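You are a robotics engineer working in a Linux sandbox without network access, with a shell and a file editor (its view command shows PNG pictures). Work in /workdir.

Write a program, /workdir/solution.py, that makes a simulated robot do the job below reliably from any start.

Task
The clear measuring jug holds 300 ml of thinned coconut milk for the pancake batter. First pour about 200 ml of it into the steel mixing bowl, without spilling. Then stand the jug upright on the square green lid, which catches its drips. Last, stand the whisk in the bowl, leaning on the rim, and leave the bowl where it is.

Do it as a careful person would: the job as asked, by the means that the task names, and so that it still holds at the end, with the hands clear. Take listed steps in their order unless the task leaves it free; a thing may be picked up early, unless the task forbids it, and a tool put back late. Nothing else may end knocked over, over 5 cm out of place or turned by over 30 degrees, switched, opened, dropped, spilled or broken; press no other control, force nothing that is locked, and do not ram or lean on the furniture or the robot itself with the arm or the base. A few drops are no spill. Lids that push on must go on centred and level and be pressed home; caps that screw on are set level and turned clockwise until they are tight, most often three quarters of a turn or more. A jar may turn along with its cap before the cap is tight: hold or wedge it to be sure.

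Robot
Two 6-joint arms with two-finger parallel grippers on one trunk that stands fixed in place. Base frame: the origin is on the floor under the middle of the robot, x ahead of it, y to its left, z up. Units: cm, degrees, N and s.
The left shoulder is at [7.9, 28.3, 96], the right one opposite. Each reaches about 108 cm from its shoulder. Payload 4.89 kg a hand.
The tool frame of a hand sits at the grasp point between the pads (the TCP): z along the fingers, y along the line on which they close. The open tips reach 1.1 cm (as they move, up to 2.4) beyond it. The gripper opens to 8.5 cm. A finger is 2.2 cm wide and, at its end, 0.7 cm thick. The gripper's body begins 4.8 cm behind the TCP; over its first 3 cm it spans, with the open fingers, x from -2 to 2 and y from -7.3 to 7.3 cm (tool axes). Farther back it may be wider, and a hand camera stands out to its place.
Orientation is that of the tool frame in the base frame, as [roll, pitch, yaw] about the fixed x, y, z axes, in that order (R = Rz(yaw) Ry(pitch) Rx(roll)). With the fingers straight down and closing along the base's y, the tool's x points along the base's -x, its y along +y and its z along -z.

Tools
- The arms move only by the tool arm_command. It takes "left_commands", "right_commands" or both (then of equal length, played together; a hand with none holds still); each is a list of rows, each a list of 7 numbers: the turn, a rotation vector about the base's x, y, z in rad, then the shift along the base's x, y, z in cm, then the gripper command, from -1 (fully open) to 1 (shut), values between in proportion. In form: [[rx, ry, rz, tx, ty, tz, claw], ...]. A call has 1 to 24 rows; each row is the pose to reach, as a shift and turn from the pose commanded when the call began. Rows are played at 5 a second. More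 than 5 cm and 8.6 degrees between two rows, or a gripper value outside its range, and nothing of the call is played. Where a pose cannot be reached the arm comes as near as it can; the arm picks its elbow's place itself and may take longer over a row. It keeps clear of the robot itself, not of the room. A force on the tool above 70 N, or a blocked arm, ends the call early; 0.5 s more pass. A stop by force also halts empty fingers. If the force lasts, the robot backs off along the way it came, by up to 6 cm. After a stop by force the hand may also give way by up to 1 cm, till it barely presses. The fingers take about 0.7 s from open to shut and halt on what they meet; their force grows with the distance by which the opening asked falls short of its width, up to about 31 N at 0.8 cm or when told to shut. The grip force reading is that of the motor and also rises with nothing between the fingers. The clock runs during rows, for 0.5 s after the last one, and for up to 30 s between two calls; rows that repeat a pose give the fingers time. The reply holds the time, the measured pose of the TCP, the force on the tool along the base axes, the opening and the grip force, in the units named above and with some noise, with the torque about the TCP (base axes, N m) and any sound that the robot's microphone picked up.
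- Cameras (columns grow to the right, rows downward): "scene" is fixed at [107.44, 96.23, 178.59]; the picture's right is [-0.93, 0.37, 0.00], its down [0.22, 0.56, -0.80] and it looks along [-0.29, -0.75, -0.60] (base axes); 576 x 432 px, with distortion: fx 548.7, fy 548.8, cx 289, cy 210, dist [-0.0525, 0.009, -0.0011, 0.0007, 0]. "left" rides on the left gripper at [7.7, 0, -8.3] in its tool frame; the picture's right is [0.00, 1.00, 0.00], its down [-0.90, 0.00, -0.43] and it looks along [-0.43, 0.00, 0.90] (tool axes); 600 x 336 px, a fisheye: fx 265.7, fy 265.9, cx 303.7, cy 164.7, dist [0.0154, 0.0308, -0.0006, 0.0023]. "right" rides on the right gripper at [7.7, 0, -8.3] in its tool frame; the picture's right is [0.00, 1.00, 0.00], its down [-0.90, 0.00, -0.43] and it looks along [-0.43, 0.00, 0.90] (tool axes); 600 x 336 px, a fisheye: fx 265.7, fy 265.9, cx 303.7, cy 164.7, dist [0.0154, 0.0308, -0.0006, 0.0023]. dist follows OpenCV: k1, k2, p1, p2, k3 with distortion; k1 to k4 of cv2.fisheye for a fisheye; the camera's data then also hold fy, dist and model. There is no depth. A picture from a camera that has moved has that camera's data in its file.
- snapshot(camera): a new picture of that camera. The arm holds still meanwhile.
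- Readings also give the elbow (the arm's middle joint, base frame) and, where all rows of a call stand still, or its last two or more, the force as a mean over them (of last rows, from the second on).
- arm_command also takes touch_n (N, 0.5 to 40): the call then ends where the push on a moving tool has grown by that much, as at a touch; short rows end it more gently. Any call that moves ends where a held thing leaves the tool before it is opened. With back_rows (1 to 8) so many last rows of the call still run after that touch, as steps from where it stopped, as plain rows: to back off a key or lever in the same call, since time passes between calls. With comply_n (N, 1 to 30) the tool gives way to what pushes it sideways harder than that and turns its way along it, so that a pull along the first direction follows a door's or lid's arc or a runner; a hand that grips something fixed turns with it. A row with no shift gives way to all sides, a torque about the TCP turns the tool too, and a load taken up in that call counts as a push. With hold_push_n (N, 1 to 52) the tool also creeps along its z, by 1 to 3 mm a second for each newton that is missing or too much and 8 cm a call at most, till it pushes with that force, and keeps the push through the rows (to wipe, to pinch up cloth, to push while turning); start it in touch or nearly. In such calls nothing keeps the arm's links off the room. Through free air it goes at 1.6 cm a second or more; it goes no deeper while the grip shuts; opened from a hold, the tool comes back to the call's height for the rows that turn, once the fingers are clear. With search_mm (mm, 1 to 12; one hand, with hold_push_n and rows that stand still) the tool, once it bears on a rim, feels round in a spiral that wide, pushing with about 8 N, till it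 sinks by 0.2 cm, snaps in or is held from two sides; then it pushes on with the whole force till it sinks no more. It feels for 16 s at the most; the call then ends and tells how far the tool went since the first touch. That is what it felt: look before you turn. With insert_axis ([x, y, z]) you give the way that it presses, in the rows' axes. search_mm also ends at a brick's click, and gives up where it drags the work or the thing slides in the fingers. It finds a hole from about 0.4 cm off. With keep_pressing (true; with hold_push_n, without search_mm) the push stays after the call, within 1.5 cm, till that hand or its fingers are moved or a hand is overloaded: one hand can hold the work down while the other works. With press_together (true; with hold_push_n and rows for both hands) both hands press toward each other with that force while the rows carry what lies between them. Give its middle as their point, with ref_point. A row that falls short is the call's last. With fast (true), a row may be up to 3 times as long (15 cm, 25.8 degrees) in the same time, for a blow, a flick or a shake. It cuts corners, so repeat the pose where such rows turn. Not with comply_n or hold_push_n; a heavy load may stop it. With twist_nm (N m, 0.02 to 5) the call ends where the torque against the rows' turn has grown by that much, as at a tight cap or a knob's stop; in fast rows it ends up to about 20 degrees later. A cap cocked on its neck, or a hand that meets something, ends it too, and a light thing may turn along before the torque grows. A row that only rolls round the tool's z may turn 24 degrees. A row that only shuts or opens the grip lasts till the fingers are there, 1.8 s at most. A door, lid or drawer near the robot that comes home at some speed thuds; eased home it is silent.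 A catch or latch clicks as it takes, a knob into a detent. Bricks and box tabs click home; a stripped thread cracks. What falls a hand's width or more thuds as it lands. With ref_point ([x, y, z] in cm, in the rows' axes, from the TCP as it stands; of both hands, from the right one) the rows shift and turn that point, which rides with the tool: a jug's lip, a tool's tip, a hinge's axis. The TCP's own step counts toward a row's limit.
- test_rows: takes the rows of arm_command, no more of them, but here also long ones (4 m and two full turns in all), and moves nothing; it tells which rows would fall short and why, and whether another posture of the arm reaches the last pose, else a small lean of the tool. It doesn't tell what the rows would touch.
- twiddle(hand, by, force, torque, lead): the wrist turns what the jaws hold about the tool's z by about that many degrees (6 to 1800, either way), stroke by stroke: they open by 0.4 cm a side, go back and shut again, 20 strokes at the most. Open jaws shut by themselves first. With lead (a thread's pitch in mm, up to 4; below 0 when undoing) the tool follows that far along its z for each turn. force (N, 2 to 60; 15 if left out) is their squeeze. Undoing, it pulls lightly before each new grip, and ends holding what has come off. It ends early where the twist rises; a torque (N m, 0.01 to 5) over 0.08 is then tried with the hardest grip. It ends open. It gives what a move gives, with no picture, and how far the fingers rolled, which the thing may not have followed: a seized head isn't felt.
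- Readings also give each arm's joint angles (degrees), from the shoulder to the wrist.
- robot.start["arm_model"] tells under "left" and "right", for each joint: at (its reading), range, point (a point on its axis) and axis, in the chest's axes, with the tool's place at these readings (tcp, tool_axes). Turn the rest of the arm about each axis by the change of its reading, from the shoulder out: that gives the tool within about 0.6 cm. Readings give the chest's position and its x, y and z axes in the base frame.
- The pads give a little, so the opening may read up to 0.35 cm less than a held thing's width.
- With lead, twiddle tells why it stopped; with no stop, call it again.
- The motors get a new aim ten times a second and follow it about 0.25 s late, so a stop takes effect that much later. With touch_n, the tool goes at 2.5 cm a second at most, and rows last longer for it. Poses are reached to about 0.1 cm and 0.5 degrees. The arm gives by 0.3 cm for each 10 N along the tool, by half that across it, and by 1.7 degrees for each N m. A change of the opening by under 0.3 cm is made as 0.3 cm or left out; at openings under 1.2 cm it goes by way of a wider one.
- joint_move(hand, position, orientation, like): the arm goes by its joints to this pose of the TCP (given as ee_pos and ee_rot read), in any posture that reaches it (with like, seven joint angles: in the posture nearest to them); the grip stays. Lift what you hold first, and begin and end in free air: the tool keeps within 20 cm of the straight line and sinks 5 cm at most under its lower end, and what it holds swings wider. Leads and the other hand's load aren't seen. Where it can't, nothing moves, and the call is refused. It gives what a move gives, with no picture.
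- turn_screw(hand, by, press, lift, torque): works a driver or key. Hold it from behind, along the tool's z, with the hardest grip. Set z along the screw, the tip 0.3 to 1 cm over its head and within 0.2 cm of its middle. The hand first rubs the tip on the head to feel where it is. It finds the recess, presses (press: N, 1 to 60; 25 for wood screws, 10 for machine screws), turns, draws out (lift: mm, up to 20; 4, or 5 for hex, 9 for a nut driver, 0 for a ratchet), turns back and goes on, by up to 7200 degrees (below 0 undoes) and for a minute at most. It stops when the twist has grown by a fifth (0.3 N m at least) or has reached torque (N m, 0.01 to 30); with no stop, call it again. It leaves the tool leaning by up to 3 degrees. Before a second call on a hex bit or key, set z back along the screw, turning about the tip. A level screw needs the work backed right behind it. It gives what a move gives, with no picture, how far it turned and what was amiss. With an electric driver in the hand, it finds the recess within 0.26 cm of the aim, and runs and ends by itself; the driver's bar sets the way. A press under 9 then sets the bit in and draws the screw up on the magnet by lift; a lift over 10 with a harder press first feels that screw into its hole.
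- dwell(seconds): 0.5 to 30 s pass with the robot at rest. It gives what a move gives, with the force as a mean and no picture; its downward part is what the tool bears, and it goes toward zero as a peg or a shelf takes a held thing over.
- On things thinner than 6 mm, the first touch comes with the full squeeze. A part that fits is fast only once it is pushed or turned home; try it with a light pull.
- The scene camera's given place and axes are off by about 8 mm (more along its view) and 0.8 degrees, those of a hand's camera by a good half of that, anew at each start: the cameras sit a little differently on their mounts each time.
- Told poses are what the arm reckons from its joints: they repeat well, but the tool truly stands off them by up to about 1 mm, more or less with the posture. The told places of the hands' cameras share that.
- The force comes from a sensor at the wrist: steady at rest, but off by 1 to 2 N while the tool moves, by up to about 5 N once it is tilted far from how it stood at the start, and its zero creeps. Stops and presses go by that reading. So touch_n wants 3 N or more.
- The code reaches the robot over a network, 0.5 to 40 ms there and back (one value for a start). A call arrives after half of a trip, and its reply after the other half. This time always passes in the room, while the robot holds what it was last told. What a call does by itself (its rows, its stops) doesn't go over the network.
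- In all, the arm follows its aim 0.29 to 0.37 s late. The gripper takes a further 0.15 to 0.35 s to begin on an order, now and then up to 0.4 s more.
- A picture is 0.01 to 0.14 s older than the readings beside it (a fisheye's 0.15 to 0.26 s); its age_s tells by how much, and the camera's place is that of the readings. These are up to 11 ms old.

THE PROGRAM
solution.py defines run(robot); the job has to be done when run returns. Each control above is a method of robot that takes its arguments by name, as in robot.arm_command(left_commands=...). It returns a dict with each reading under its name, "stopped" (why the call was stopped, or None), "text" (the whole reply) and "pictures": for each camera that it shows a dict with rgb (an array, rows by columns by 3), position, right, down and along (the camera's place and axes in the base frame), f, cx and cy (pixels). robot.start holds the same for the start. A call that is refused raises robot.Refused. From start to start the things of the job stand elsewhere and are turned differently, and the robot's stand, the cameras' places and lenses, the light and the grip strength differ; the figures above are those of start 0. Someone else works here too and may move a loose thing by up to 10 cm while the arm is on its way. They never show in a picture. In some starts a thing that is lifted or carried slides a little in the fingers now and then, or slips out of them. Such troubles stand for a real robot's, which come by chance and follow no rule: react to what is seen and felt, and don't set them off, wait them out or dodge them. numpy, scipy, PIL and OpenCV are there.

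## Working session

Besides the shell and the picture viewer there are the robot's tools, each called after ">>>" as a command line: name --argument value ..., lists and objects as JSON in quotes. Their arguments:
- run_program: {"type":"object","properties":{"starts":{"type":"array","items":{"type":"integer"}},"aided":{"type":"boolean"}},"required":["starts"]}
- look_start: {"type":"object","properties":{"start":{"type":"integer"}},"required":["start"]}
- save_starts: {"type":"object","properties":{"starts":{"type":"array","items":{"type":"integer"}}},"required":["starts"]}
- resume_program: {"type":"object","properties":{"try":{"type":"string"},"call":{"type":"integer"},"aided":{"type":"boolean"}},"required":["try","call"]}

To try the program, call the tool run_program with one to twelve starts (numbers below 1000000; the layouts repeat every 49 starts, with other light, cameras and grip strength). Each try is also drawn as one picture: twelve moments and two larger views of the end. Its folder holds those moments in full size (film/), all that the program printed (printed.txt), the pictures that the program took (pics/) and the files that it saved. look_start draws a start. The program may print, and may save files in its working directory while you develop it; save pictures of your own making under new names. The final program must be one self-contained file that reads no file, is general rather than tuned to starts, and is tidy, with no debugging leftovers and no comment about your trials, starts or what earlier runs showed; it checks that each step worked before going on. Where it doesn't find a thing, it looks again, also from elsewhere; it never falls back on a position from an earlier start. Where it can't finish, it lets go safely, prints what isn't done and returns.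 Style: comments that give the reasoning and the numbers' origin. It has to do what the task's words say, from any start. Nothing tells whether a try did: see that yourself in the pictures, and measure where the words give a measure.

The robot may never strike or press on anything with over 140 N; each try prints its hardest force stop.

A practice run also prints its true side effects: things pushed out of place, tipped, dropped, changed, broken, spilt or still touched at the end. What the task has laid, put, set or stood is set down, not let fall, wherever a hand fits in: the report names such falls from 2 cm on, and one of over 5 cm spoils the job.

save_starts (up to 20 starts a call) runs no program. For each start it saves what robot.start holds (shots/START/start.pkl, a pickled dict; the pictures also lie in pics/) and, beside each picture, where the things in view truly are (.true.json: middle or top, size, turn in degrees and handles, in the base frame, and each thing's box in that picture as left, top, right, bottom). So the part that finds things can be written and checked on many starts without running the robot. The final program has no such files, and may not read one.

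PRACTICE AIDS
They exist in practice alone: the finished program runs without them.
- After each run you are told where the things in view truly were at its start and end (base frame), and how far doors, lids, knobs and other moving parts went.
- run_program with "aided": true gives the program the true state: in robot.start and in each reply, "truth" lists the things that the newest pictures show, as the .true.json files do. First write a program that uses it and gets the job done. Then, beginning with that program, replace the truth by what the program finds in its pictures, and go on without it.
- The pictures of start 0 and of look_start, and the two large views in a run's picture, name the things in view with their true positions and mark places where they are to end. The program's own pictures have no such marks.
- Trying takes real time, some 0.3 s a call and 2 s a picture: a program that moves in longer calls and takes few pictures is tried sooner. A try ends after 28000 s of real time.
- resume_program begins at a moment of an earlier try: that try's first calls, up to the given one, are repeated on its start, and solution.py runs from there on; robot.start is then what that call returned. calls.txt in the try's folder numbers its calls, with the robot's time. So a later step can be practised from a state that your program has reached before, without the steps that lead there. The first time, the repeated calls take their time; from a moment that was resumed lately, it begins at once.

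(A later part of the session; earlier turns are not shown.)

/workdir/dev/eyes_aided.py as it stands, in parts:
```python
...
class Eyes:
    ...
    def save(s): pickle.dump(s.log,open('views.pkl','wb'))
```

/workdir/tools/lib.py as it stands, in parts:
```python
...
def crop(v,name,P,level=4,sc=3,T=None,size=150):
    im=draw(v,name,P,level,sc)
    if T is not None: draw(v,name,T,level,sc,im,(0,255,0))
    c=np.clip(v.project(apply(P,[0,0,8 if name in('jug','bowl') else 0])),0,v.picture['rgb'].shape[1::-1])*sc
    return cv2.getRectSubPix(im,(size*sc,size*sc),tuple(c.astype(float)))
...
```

View /workdir/runs/043_start103810/film.png

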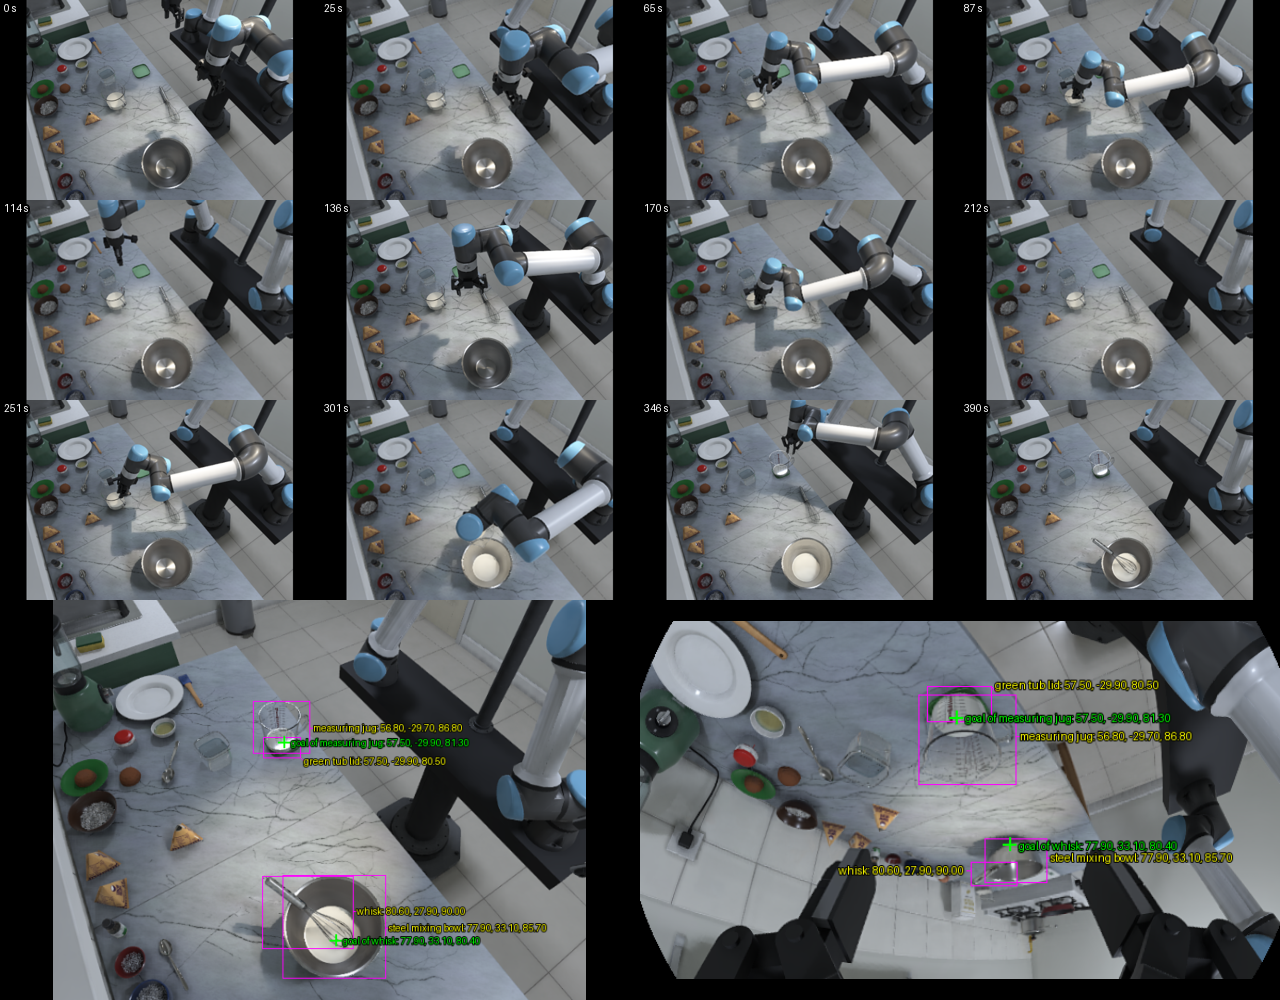

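```bash
cd /workdir && OMP_NUM_THREADS=1 python tools/slides.py runs/043_start103810; md5sum solution.py runs/043_start103810/solution.py; cat runs/04[23]_*/printed.txt | sort | uniq -c; python - <<'EOF'
import glob
from PIL import Image, ImageDraw
ds=sorted(glob.glob('runs/04[23]_*'))
W,H=320,240
im=Image.new('RGB',(6*W,4*H))
for i,d in enumerate(ds):
    f=Image.open(d+'/film.png').convert('RGB').crop((53,600,587,1000)).resize((W,H))
    ImageDraw.Draw(f).text((3,3),d[14:],fill='yellow'); im.paste(f,(i%6*W,i//6*H))
im.save('v/ends_42_43.png')
EOF
```

```text
043_start103810  | 81s lean 24: 0.73 slid 2.0 rx 3 ry 1 295ml | 174s lean 24: 0.73 slid 2.3 rx 3 ry 1 299ml | 264s lean 24: 0.72 slid 0.0 rx -0 ry 2 313ml
e0038bfe8fc97ea5300884152bb54602  solution.py
e0038bfe8fc97ea5300884152bb54602  runs/043_start103810/solution.py
      4 Done, with 193 ml poured.
      3 Done, with 194 ml poured.
      1 Done, with 195 ml poured.
      1 Done, with 196 ml poured.
      1 Done, with 197 ml poured.
      3 Done, with 198 ml poured.
      3 Done, with 199 ml poured.
      2 Done, with 200 ml poured.
      2 Done, with 201 ml poured.
      1 Done, with 202 ml poured.
      1 Done, with 203 ml poured.
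      2 Done, with 204 ml poured.
      3 Trouble: the jug does not sit well in the fingers.
      2 Trouble: the left arm cannot take the jug there.
      2 Trouble: the left arm stopped: stopped in row 4 (left hand): the held thing left the tool; the commanded pose is now the measured one.
      1 Trouble: the left arm stopped: stopped in row 5 (left hand): the held thing left the tool; the commanded pose is now the measured one.
```

View /workdir/v/ends_42_43.png

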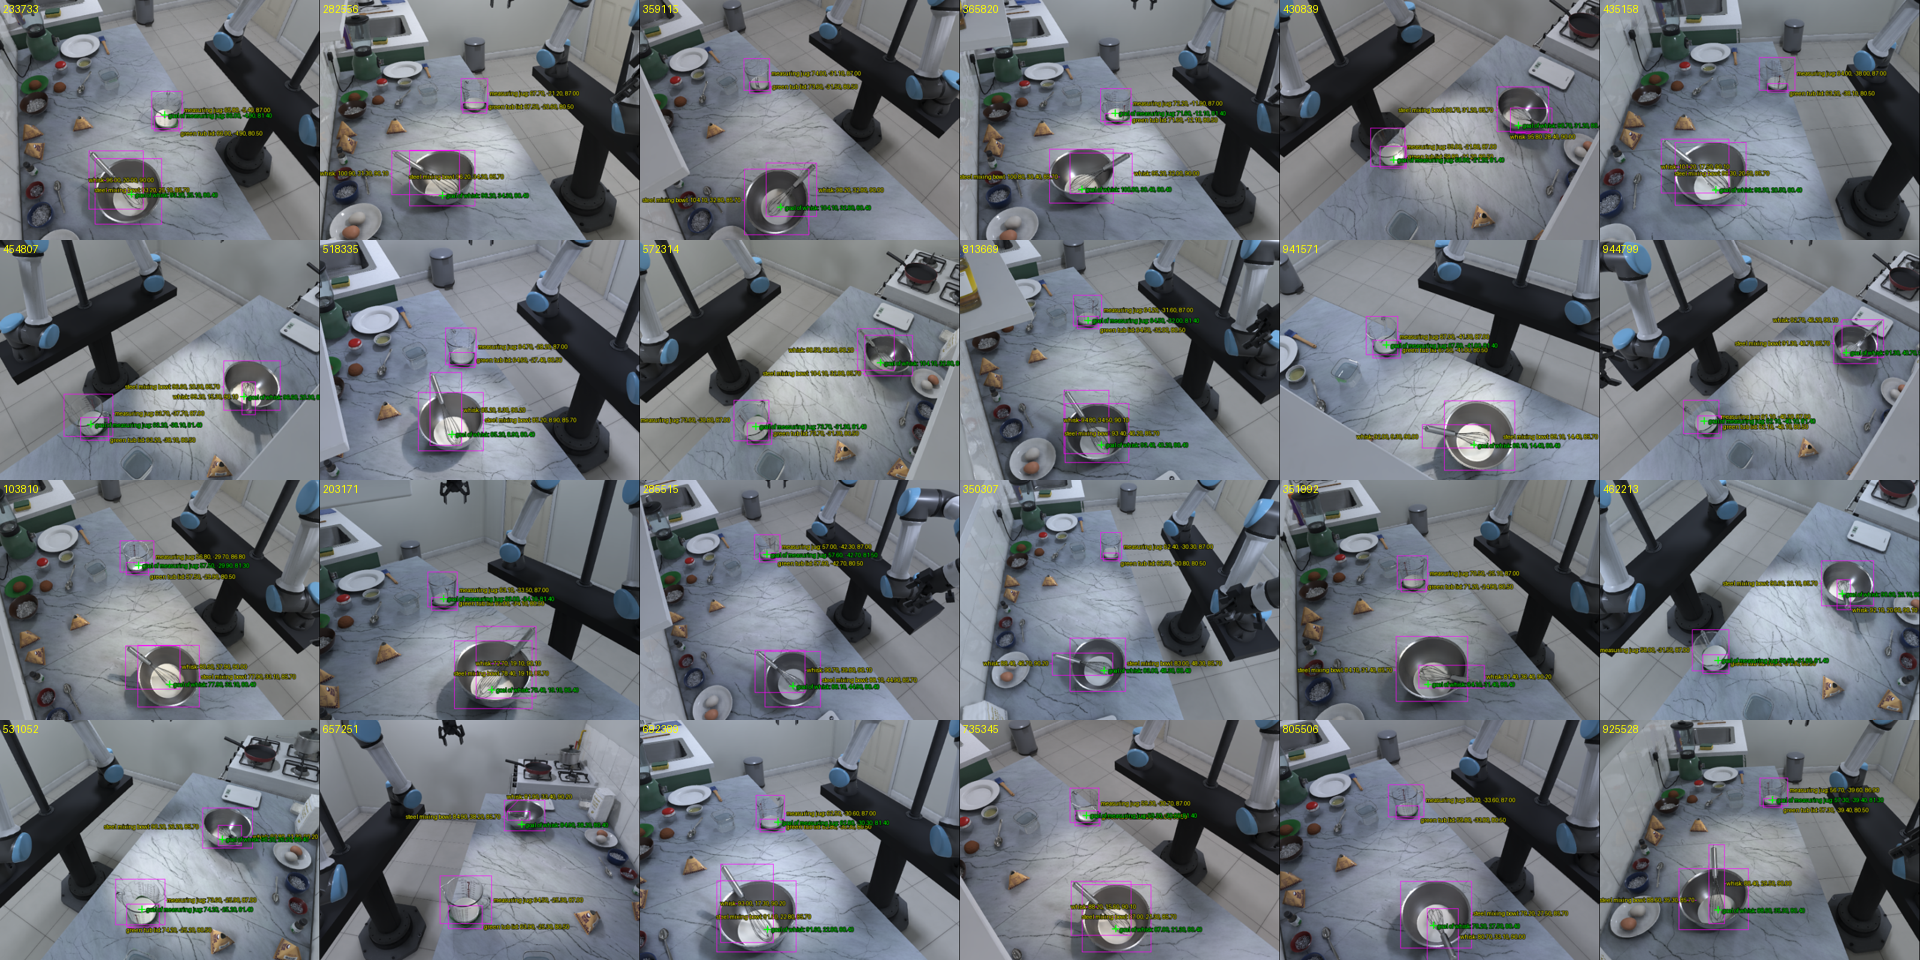

